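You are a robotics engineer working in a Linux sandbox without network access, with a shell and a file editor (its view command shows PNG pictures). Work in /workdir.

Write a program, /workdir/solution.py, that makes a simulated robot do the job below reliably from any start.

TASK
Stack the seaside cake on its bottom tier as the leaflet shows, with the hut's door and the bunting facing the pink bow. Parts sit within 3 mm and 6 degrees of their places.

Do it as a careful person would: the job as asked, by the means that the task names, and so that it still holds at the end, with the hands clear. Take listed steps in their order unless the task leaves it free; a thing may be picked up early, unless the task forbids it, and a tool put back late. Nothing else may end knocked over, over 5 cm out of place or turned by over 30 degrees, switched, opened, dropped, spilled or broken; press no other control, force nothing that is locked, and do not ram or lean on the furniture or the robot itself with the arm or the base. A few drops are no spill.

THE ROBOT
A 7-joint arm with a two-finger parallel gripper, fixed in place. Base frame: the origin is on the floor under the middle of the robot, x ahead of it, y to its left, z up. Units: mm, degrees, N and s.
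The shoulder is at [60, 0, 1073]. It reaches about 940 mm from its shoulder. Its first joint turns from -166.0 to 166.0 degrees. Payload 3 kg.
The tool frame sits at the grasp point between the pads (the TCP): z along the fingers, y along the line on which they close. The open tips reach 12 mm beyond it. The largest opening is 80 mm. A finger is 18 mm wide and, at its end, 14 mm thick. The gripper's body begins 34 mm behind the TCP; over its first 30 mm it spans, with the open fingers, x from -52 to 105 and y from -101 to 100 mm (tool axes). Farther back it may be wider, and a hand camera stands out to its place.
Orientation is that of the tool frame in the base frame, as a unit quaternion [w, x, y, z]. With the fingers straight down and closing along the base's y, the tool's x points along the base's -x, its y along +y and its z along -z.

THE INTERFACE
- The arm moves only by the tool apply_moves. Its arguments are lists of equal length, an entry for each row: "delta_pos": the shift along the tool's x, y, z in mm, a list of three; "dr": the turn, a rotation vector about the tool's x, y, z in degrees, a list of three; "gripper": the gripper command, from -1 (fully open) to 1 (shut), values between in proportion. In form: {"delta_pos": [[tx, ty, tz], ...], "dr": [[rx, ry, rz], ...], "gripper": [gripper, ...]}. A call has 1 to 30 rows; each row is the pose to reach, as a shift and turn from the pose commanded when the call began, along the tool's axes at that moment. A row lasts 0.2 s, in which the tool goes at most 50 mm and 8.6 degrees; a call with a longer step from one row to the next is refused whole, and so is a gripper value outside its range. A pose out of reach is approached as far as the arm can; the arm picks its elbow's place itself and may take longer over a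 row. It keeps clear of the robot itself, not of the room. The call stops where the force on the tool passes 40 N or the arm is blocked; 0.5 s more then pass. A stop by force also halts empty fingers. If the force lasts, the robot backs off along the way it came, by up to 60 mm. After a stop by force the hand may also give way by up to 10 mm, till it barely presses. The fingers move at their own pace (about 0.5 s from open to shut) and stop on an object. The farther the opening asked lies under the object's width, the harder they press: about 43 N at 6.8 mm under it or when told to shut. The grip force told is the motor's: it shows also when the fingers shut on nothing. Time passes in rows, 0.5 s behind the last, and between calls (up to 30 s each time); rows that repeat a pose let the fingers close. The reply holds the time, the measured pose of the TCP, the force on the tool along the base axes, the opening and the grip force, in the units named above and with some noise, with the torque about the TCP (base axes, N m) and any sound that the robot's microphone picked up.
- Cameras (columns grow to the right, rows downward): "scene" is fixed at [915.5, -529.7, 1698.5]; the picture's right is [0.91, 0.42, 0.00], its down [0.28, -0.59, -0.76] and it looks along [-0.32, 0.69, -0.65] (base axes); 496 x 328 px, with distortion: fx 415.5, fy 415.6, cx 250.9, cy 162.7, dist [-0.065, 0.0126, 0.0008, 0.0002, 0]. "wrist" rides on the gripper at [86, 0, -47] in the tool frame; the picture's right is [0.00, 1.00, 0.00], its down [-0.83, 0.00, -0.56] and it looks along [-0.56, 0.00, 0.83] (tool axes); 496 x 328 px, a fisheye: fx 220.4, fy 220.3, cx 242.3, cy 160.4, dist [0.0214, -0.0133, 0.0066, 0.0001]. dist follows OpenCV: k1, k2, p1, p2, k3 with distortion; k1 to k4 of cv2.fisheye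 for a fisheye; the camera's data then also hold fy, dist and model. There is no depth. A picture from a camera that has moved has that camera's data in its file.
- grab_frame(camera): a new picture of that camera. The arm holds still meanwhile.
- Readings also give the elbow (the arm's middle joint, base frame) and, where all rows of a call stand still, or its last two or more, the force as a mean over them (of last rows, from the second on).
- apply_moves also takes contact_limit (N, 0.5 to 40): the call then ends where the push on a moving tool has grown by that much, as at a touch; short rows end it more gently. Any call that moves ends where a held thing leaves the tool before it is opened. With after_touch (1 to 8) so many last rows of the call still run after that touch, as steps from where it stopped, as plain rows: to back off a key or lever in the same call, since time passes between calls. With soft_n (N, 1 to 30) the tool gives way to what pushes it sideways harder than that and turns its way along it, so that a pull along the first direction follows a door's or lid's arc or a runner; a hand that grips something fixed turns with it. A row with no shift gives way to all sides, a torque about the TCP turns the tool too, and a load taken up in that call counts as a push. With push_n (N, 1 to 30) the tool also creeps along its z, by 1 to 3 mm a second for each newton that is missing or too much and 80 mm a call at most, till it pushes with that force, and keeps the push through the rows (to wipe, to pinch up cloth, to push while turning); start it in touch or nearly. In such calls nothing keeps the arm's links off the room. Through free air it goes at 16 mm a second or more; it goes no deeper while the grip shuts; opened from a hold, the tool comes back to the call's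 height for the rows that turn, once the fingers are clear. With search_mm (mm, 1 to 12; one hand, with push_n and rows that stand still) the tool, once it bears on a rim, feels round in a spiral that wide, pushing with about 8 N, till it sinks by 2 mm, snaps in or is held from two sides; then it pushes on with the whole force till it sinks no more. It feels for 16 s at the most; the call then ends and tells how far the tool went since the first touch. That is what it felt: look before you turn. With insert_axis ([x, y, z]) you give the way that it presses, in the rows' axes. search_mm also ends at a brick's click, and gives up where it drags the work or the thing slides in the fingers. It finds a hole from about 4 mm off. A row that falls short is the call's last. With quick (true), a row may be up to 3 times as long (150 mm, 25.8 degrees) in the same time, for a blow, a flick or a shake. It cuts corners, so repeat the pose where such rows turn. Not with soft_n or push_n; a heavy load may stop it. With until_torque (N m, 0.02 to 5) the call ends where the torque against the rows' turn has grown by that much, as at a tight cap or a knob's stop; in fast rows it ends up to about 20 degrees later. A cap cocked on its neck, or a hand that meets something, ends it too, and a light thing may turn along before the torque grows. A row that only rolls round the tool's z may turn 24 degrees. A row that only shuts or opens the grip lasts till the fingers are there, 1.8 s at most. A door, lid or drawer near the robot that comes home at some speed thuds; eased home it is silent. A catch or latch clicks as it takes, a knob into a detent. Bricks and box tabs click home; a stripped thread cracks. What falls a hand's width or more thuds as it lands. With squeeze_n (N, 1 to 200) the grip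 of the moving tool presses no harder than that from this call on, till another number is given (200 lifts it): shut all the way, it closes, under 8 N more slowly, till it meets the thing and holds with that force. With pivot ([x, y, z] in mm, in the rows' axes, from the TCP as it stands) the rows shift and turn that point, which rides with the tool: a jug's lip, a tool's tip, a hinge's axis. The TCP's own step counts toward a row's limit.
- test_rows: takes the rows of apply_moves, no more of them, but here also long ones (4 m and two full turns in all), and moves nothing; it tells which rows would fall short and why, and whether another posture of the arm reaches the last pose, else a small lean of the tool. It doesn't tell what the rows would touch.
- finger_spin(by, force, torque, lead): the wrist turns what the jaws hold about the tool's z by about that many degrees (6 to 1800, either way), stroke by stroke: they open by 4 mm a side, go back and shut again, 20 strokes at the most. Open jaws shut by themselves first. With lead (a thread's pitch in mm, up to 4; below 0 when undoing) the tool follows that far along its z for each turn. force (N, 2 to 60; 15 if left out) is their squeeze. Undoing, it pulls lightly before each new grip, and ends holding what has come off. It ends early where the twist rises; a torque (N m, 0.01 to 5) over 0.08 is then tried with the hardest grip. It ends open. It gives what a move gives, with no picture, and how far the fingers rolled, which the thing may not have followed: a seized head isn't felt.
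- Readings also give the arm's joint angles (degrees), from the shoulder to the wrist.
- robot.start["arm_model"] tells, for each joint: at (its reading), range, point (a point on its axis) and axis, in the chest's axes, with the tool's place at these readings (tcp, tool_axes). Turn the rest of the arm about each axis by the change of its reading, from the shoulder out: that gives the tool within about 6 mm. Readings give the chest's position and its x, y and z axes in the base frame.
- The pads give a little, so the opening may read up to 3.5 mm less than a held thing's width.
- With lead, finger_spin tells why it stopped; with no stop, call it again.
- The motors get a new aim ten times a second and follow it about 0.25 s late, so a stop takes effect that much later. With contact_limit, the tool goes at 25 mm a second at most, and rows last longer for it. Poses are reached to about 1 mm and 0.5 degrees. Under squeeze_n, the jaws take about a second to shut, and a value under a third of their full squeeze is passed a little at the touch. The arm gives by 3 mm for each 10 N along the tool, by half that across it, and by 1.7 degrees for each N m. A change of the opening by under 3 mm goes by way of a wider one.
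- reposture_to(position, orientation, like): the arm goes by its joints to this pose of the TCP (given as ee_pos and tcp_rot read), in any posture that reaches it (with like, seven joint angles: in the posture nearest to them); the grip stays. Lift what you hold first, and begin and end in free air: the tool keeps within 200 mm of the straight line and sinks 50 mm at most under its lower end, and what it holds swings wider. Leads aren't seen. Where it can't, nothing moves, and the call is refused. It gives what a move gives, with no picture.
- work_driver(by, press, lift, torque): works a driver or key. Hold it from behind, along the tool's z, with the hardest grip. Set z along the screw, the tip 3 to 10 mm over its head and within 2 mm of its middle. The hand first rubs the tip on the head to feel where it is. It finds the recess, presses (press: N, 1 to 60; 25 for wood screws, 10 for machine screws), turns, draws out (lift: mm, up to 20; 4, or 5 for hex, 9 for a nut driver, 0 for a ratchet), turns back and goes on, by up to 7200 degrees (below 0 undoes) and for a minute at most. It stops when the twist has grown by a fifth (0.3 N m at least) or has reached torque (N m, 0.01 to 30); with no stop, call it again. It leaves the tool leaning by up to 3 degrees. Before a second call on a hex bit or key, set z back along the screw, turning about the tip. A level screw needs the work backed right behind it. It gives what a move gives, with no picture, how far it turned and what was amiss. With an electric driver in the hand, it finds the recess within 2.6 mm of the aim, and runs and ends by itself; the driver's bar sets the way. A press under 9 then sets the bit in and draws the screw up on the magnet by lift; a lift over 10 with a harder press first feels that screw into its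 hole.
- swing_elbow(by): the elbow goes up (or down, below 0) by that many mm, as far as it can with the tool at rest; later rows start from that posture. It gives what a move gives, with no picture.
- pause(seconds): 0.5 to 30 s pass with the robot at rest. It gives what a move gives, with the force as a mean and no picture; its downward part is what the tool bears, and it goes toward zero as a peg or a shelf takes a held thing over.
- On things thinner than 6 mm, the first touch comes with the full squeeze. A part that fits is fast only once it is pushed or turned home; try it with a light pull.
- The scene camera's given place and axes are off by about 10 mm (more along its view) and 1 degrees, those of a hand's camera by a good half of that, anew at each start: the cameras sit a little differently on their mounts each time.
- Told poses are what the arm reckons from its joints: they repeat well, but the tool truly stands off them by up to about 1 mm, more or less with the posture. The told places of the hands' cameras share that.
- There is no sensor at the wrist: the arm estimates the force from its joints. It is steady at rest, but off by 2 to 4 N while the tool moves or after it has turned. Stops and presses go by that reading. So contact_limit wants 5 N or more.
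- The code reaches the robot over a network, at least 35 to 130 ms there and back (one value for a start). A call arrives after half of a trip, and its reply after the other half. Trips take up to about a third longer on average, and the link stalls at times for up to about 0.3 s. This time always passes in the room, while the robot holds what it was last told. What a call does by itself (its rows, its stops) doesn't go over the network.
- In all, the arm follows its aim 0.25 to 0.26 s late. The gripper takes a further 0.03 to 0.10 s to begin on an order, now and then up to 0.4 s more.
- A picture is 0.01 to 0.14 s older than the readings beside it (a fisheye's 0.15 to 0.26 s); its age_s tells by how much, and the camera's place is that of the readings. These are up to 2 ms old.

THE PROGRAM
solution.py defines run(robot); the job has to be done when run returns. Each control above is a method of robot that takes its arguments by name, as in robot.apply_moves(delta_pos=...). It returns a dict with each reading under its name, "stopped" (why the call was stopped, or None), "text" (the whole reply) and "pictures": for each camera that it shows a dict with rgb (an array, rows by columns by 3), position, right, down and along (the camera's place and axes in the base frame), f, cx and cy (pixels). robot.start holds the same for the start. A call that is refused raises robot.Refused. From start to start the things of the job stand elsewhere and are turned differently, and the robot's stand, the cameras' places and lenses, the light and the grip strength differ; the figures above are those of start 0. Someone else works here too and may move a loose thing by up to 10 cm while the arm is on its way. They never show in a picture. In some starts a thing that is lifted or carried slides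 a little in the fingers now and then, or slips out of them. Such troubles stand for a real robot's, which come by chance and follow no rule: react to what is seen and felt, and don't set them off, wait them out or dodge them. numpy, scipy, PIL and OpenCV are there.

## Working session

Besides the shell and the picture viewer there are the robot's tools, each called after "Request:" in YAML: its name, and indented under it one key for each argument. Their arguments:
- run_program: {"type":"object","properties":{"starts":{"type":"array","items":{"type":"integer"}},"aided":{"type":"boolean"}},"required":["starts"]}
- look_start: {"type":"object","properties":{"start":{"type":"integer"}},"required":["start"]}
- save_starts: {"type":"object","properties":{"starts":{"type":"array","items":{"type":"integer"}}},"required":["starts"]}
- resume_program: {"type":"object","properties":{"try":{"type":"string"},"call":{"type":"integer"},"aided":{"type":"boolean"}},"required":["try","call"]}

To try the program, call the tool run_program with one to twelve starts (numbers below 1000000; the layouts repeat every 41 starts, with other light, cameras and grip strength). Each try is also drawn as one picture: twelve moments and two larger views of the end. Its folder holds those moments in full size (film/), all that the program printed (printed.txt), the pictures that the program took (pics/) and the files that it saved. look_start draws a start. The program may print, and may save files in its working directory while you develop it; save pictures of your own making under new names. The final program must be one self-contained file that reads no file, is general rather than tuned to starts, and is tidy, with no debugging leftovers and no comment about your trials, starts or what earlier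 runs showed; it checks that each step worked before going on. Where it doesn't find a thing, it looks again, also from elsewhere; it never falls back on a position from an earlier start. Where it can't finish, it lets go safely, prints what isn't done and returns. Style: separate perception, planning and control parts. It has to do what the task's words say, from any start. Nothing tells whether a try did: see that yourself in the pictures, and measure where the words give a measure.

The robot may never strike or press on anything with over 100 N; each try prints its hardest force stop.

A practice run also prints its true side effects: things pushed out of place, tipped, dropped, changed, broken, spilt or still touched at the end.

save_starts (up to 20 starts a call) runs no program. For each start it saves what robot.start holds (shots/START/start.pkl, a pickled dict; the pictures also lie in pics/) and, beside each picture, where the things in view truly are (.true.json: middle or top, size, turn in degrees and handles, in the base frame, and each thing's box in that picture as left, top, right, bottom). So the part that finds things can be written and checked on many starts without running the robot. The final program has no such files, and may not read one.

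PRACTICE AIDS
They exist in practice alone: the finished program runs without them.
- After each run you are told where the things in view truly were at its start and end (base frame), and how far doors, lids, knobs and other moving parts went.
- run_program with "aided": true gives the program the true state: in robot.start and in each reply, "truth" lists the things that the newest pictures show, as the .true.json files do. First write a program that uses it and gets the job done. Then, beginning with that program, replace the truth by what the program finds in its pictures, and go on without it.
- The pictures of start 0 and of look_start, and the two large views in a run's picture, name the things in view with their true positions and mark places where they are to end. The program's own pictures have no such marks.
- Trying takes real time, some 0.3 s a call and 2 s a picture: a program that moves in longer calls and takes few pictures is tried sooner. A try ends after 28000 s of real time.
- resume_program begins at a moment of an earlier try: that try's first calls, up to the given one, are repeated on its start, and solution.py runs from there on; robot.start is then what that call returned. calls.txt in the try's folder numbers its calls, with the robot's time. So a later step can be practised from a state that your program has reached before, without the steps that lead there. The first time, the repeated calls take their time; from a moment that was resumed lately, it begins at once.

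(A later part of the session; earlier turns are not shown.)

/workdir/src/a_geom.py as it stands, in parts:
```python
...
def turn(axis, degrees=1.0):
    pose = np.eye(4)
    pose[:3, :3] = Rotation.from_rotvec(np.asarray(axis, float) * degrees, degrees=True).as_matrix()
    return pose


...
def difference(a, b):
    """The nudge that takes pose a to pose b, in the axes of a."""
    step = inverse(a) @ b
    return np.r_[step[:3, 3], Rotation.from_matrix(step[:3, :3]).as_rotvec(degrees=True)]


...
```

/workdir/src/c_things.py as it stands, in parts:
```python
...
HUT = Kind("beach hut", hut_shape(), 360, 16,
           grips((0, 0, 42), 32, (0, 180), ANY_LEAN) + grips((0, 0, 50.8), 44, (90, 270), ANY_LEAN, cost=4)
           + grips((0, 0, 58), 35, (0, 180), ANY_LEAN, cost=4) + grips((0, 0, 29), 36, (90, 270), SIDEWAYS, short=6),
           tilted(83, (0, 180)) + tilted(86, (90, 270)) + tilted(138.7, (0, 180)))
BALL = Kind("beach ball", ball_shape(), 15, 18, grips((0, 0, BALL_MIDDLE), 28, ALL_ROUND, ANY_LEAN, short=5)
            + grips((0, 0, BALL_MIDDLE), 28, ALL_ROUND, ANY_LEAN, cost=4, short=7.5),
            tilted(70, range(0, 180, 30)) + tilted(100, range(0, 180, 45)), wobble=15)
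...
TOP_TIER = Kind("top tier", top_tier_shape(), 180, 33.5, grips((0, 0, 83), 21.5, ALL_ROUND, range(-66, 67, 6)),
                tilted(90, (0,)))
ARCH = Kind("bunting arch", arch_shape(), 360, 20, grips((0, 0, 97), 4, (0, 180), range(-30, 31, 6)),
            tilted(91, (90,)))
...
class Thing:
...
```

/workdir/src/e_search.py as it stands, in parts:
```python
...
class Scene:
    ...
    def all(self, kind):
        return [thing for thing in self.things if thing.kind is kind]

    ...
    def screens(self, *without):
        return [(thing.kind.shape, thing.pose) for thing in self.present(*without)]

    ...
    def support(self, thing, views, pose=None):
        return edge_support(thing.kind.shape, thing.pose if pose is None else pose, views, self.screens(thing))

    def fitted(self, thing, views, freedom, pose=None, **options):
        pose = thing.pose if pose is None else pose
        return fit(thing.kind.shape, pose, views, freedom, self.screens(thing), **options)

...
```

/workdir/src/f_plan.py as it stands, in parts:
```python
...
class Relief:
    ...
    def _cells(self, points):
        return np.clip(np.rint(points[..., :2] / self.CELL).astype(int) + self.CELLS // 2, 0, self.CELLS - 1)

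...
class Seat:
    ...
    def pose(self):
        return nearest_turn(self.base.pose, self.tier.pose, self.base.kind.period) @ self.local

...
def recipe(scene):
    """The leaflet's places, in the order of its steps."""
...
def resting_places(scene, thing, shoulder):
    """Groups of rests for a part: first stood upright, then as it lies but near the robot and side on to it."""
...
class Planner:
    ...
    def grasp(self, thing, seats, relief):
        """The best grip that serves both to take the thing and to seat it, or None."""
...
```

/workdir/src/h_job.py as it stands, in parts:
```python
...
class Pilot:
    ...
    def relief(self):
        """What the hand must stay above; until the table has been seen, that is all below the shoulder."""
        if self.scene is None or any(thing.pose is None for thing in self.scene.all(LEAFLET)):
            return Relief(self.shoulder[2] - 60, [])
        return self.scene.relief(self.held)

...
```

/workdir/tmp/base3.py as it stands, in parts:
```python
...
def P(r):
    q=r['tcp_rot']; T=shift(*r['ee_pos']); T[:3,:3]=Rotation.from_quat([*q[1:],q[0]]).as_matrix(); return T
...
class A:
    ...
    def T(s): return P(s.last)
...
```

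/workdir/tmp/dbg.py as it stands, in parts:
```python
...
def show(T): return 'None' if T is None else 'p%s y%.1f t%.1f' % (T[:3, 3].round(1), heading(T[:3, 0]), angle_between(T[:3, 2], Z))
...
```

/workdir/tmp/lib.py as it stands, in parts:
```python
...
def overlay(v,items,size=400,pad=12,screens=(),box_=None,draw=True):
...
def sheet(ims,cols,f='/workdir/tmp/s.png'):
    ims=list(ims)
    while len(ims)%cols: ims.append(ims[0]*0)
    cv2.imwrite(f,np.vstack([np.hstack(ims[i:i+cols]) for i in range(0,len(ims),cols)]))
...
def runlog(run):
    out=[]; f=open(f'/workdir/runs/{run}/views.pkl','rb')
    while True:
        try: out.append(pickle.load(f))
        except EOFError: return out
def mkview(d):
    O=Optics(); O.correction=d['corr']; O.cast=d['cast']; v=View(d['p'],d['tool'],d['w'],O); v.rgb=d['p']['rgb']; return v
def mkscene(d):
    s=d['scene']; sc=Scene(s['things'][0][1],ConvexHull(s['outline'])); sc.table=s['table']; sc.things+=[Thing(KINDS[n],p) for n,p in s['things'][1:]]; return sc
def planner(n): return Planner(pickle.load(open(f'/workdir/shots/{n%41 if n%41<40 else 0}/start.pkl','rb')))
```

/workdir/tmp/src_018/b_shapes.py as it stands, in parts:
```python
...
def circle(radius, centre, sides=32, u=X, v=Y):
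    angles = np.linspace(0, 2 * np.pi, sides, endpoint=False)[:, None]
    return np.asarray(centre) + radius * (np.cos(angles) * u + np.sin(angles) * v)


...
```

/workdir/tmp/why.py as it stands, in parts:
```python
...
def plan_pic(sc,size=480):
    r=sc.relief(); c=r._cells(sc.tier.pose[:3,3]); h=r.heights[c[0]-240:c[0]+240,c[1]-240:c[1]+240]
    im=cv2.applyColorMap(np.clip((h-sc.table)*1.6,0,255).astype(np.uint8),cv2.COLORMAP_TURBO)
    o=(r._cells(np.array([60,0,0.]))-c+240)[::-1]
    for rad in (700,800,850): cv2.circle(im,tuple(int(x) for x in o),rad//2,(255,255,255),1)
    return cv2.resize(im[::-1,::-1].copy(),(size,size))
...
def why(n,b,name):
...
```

```bash
cd /workdir/runs; tail -n +60 022_start44/trace.txt | tail -24 | cut -c1-230 | head -14; echo ---89; grep -n -A12 "picked bunting" 022_start89/trace.txt | cut -c1-230; echo ---135; grep -B3 -A4 "follow" 022_start135/trace.txt | grep -v "changed by as much" | cut -c1-260 | head -30; echo ---96;  grep -m3 -B1 -A1 "grasp beach ball" 022_start96/trace.txt | cut -c1-200
```

```text
 460.7 picked top tier v 52 w 22.1
 463.2    follow stopped in row 8: the held thing left the tool; the commanded pose is now the measured one {'stopped in row 8': 'the held thing left the tool; the commanded pose is now the measured one'} [284.1, 695.4, 1032.2] w 
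 463.2 SETBACK the top tier slipped out of the fingers v 52
 478.6 locate top tier [53, 54, 55] True p[263.3 775.8 791.7] y173.7 t90.5 0.84 ERR [-0.5 -0.1  1.3] y-4 t90 4.9s
 493.9 locate top tier [56, 57] True p[262.9 776.1 790.3] y178.3 t90.0 0.85 ERR [0.2 0.1 0.3] y0 t90 4.3s
 493.9 grasp top tier 1 None 0.2s
 493.9 grasp top tier 1 None 0.0s
 493.9 SETBACK there is no way to take hold of the top tier v 57
 508.4 locate top tier [58, 59] True p[263.1 776.  790.8] y178.0 t90.2 0.87 ERR [ 0.4 -0.   0.6] y-0 t90 6.5s
 508.4 grasp top tier 1 None 0.1s
 508.4 grasp top tier 1 None 0.1s
 508.4 SETBACK there is no way to take hold of the top tier v 59
 523.5 locate top tier [60, 61] True p[262.9 776.  791.1] y177.9 t90.2 0.86 ERR [ 0.2 -0.   0.9] y-0 t90 3.5s
 523.5 grasp top tier 1 None 0.1s
---89
81: 560.8 picked bunting arch v 65 w 4.5
82- 566.8 sight 66 hand [-0.2  0.2  0.  -0.2 -0.1  0. ] 0.79 base [ 0.3  1.3 -0.  -0. ] 0.72 w 4.5 ERR [-0.6 -0.   1.5] y-0 t0
83- 569.3 sight 67 hand [-0.2 -0.2  0.1  0.  -0.1  0. ] 0.82 base [-0.1  0.2 -0.   0.2] 0.73 w 4.5 ERR [-0.4 -0.5  1. ] y-0 t0
84- 582.5    follow stopped in row 15: the force on the tool changed by as much as was asked; the commanded pose now lies on the row's line, as far along as the tool got {'stopped in row 15': "the force on the tool changed by as m
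85- 582.5 press 28 8 True went 23.8 side [0.1 0.2] [0.8, -0.1, 2.2]
86- 586.4 SETBACK the bunting arch doesn't sit in its place v 68
87- 596.5 GONE bunting arch [69, 70] ERR [-1.4  1.4  1.4] y-2 t2
88- 596.5 locate bunting arch [69, 70] False None False  1.5s
89- 610.5 locate bunting arch [71, 72, 73] False None False  2.0s
90- 629.8 locate bunting arch [74, 75, 76, 77] False None False  2.3s
91- 651.1 locate bunting arch [78, 79, 80, 81, 82] False None False  3.5s
92- 651.1 SETBACK the bunting arch is nowhere to be seen v 82
93- 668.4 locate bunting arch [83, 84, 85] False None False  2.4s
---135
 106.2 picked beach hut v 11 w 43.7
 113.7 sight 12 hand [-1.   0.4  0.  -0.6  0.2 -0.3] 0.75 base [ 0.1 -0.2  0.  -0.1] 0.90 w 43.7 ERR [ 0.3 -0.9  0.1] y0 t1
 115.9 sight 13 hand [-0.1 -0.1  0.2  0.1  0.1  0.1] 0.73 base [-0.  0.  0.  0.] 0.89 w 43.7 ERR [ 0.6 -1.1  0.2] y0 t0
 122.0    follow stopped in row 12: the force on the tool passed its limit at 40 N (the readings are from after the stop); the commanded pose is now the measured one {'stops so far': '1, the hardest at 40 N', 'stopped in row 12': 'the force on the tool passed 
 122.0 press 24 12 True went 21.5 side [-0.4 -0.2] [1.5, -1.1, 3.5]
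 123.9    follow None {'stops so far': '1, the hardest at 40 N'} [375.4, 551.3, 853.7] w 55.7
 125.8    follow None {'stops so far': '1, the hardest at 40 N'} [372.1, 546.9, 902.7] w 55.7
 126.6    follow None {'stops so far': '1, the hardest at 40 N'} [372.1, 547.1, 902.7] w 55.7
 126.6 released beach hut v 14 [ 0.   0.2 -0.  -0.  -0.  -0.1] 0.70 ERR [ 0.8 -0.4  0.3] y0 t0
 127.9    follow None {'stops so far': '1, the hardest at 40 N'} [372.1, 547.1, 902.7] w 79.7
 136.2    follow None {'stops so far': '1, the hardest at 40 N'} [622.8, 277.3, 851.4] w 79.7
 138.9    follow None {'stops so far': '1, the hardest at 40 N'} [623.5, 277.6, 849.7] w 79.7
 142.3    follow None {'stops so far': '1, the hardest at 40 N'} [615.3, 244.0, 882.6] w 79.7
 144.2    follow None {'stops so far': '1, the hardest at 40 N'} [615.7, 244.2, 883.4] w 79.7
 144.2 locate beach ball [15, 16] True p[627.7 271.5 740.1] y56.9 t0.0 0.77 ERR [-0.3 -0.5  0.5] y-0 t0 3.7s
 144.2 grasp beach ball 1 (0.0, 28, 'lean 0') 2.7s
 150.6    follow None {'stops so far': '1, the hardest at 40 N'} [627.5, 271.1, 846.1] w 79.7
 153.9    follow None {'stops so far': '1, the hardest at 40 N'} [627.9, 271.2, 845.6] w 48.2
 154.6    follow None {'stops so far': '1, the hardest at 40 N'} [627.9, 271.2, 845.6] w 48.2
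 158.6    follow None {'stops so far': '1, the hardest at 40 N'} [627.8, 271.3, 776.6] w 48.2
 161.7    follow None {'stops so far': '1, the hardest at 40 N'} [627.8, 271.3, 776.5] w 26.2
 163.5    follow None {'stops so far': '1, the hardest at 40 N'} [627.7, 271.1, 816.3] w 26.2
 163.5 picked beach ball v 17 w 26.2
 166.3    follow None {'stops so far': '1, the hardest at 40 N'} [423.7, 501.4, 884.8] w 26.2
 167.9    follow None {'stops so far': '1, the hardest at 40 N'} [423.5, 502.1, 884.3] w 26.2
 167.9 sight 18 hand [-0.7 -0.3 -0.2  0.4  0.7  0.6] 0.70 base [-0.3  0.1 -0.   0.1] 0.95 w 26.2 ERR [ 0.9 -0.6  0.5] y-0 t0
 169.6    follow None {'stops so far': '1, the hardest at 40 N'} [423.4, 503.0, 866.2] w 26.2
 170.3    follow None {'stops so far': '1, the hardest at 40 N'} [423.2, 503.0, 866.3] w 26.2
 170.3 sight 19 hand [ 0.1  0.1  0.2  0.6 -0.3 -0.1] 0.67 base [ 0.1 -0.1 -0.  -0.1] 0.94 w 26.2 ERR [ 0.8 -0.7  0.3] y0 t1
 171.4    follow None {'stops so far': '1, the hardest at 40 N'} [422.8, 502.4, 863.2] w 26.2
---96
 127.6 locate beach ball [14, 15] True p[657.2 560.9 755.2] y-85.7 t94.9 0.87 ERR [0.2 0.7 0.3] y6 t93 3.8s
 127.6 grasp beach ball 1 None 0.9s
 127.6 grasp beach ball 1 (0.0, 28, 'lean 24') 0.3s
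 127.6 grasp beach ball 24 None 0.5s
 127.6 grasp beach ball 24 None 0.7s
```

View /workdir/runs/022_start44/film.png

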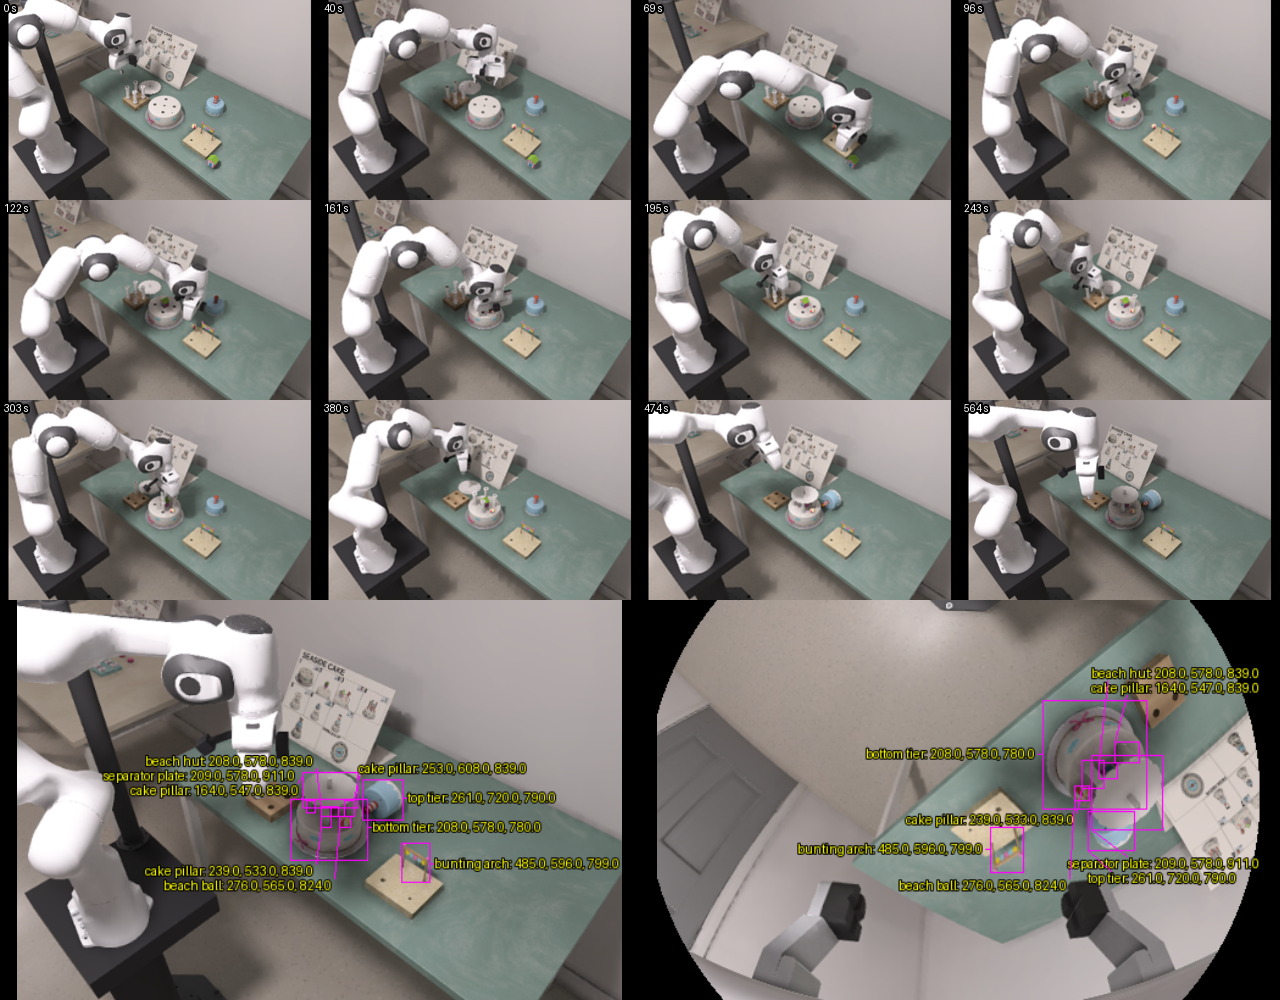

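```bash
cd /workdir; awk '/ sight /{s=$0; sub(/.*hand \[/,"",s); sub(/\].*/,"",s); n=split(s,a," "); m=0; for(i=1;i<=n;i++){v=a[i]<0?-a[i]:a[i]; if(v>m)m=v}; if(m>1.9) print FILENAME,$0}' runs/02[12]*/trace.txt | cut -c1-190
cat > tmp/t1.py <<'E'
exec(open('/workdir/tmp/lib.py').read())
ims=[]
for run,n in (('022_start89',68),('021_start66',61)):
    L=runlog(run); v=mkview(L[n]); sc=mkscene(L[n]); arch=sc.all(ARCH)[0]; seats=recipe(sc); seat=seats[-1]
    exp=seat.pose
    p=sc.fitted(arch,[v],(0.3,0.3,0.05,3,0.3,1),exp,frame=seat.pose); print(difference(exp,p).round(1),sc.support(arch,[v],p))
    for t in (-3,3):
        q=sc.fitted(arch,[v],(0.3,0.3,0.05,3,0.3,1),exp@turn(X,t),frame=seat.pose); print('  ',difference(exp,q).round(1),sc.support(arch,[v],q))
    ims+=[overlay(v,[(ARCH.shape,p)],330,screens=sc.screens(arch))]
    for k in (1,2):
        v=mkview(L[n+k]); ims.append(overlay(v,[(ARCH.shape,q)],330,draw=False))
    print([ (t['centre'],t['tilt']) for t in L[n]['truth'] if 'arch' in t['name']])
sheet(ims,3)
E
OMP_NUM_THREADS=1 python3 tmp/t1.py
```

```text
runs/021_start52/trace.txt  478.2 sight 53 hand [ 0.8  0.3  2.7 -0.2  0.8 -0.1] 0.85 base [-0.2 -0.1 -0.  -0. ] 0.76 w 21.8 ERR [-0.5 -0.2  0.6] y0 t1
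runs/021_start66/trace.txt  104.1 sight 11 hand [-2.1  0.4  0.2 -0.   0.3  0.1] 0.75 base [ 0.2 -0.   0.1  0.1] 0.93 w 31.7 ERR [-0.6 -0.   1.1] y-0 t1
runs/022_start110/trace.txt  686.4 sight 76 hand [-2.2 -0.2  1.   0.  -0.4 -0.1] 0.77 base [ 0.3  0.1 -0.   0.1] 0.79 w 4.4 ERR [ 0.5 -0.5  0.2] y0 t0
[-0.  -0.1  0.  -0.5  0.  -1.5] 0.12610016577890182
   [ 0.  -0.  -0.  -2.   0.  -0.2] 0.8037852911273011
   [ 0.2 -0.8 -0.   0.5  0.5 -0.7] 0.3630220947997133
[([610.0, 167.0, 998.0], 2)]
[-0.  -0.  -0.  -0.8 -0.   1.4] 0.21070799767318002
   [ 0.  -0.4 -0.  -2.6 -0.   0.4] 0.8047593046992537
   [-0.3  0.1 -0.   0.9 -0.5  1.5] 0.35122791744605847
[([226.0, 669.0, 997.0], 3)]
```

View /workdir/tmp/s.png

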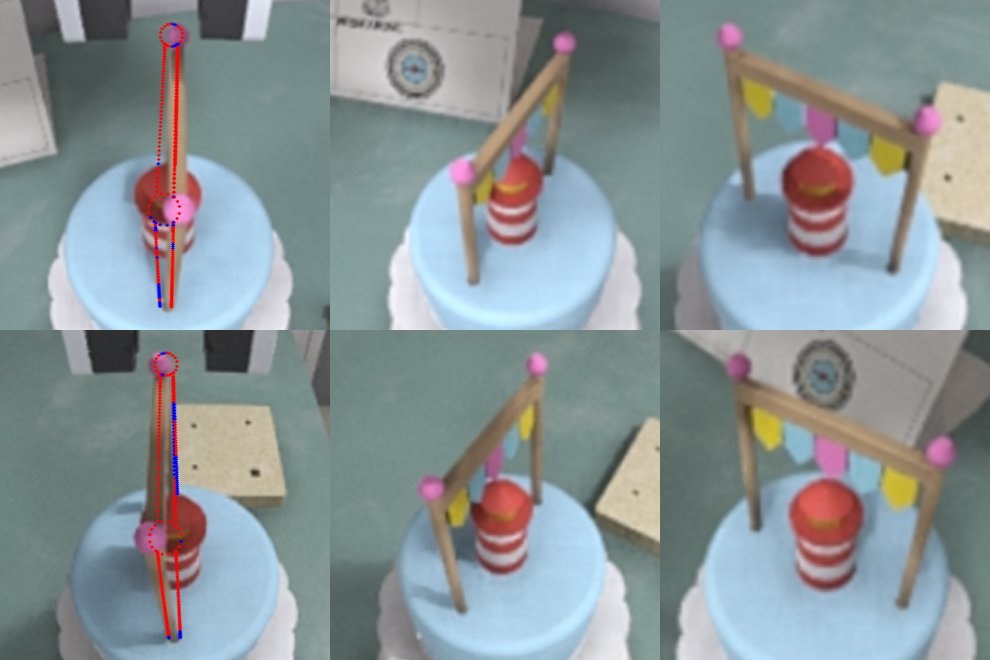

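```bash
cd /workdir; cat > tmp/t1.py <<'E'
exec(open('/workdir/tmp/why.py').read().split('if A:')[0])
import glob
for r in sorted(glob.glob('/workdir/runs/02[12]_*')):
    L=runlog(r.split('/')[-1]); T={t['name']:t for t in L[-1]['truth']}
    if T.get('bunting arch',{'centre':[0,0,0]})['centre'][2]>900: print(r[-8:],T['bunting arch']['tilt'],end='; ')
print()
ims=[]
for run,n,kind,si in (('022_start96',96,BALL,1),('021_start80',80,HUT,0),('022_start44',44,TOP_TIER,7)):
    L=runlog(run); sc=mkscene(L[-1]); P=planner(n); th=sc.all(kind)[0]; rel=sc.relief(th); seats=recipe(sc)[si:si+1]
    im=plan_pic(sc); c=rel._cells(sc.tier.pose[:3,3])
    f=lambda p: tuple(int(x) for x in (479-(rel._cells(np.asarray(p,float))-c+240))[::-1])
    O=sc.outline.points[sc.outline.vertices]
    for a,b in zip(O,np.roll(O,1,0)): cv2.line(im,f([*a,0]),f([*b,0]),(255,255,255),1)
    G=resting_places(sc,th,P.kinematics.shoulder)
    for g in G:
        cv2.circle(im,f(g[0].pose[:3,3]),3,(0,255,255),-1)
    if kind is BALL:
        for g in G[3:12]:
            gr=P.grasp(th,g,rel); print(show(g[0].pose),gr is not None, P.grasp(Thing(kind,g[0].pose),seats,rel) is not None)
    ims.append(im)
sheet(ims,3)
E
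OMP_NUM_THREADS=1 python3 tmp/t1.py
```

```text
_start52 2; _start66 3; start102 0; start110 2; start113 2; start124 1; start135 1; _start89 2; 
p [149.12 579.04 802.35] yaw -100.73 tilt 0.01 False True
p [-205.49  497.07  755.55] yaw -75.66 tilt 94.42 False False
p [-243.53  474.79  755.55] yaw 124.34 tilt 94.42 True False
p [-266.24  498.86  755.55] yaw -70.71 tilt 94.42 False False
p [-302.21  473.37  755.55] yaw 129.29 tilt 94.42 True False
p [-327.03  500.39  755.55] yaw -66.29 tilt 94.42 False False
p [-360.94  472.21  755.55] yaw 133.71 tilt 94.42 True False
p [-265.76  557.76  755.55] yaw -73.77 tilt 94.42 False False
p [-303.04  534.24  755.55] yaw 126.23 tilt 94.42 True False
```

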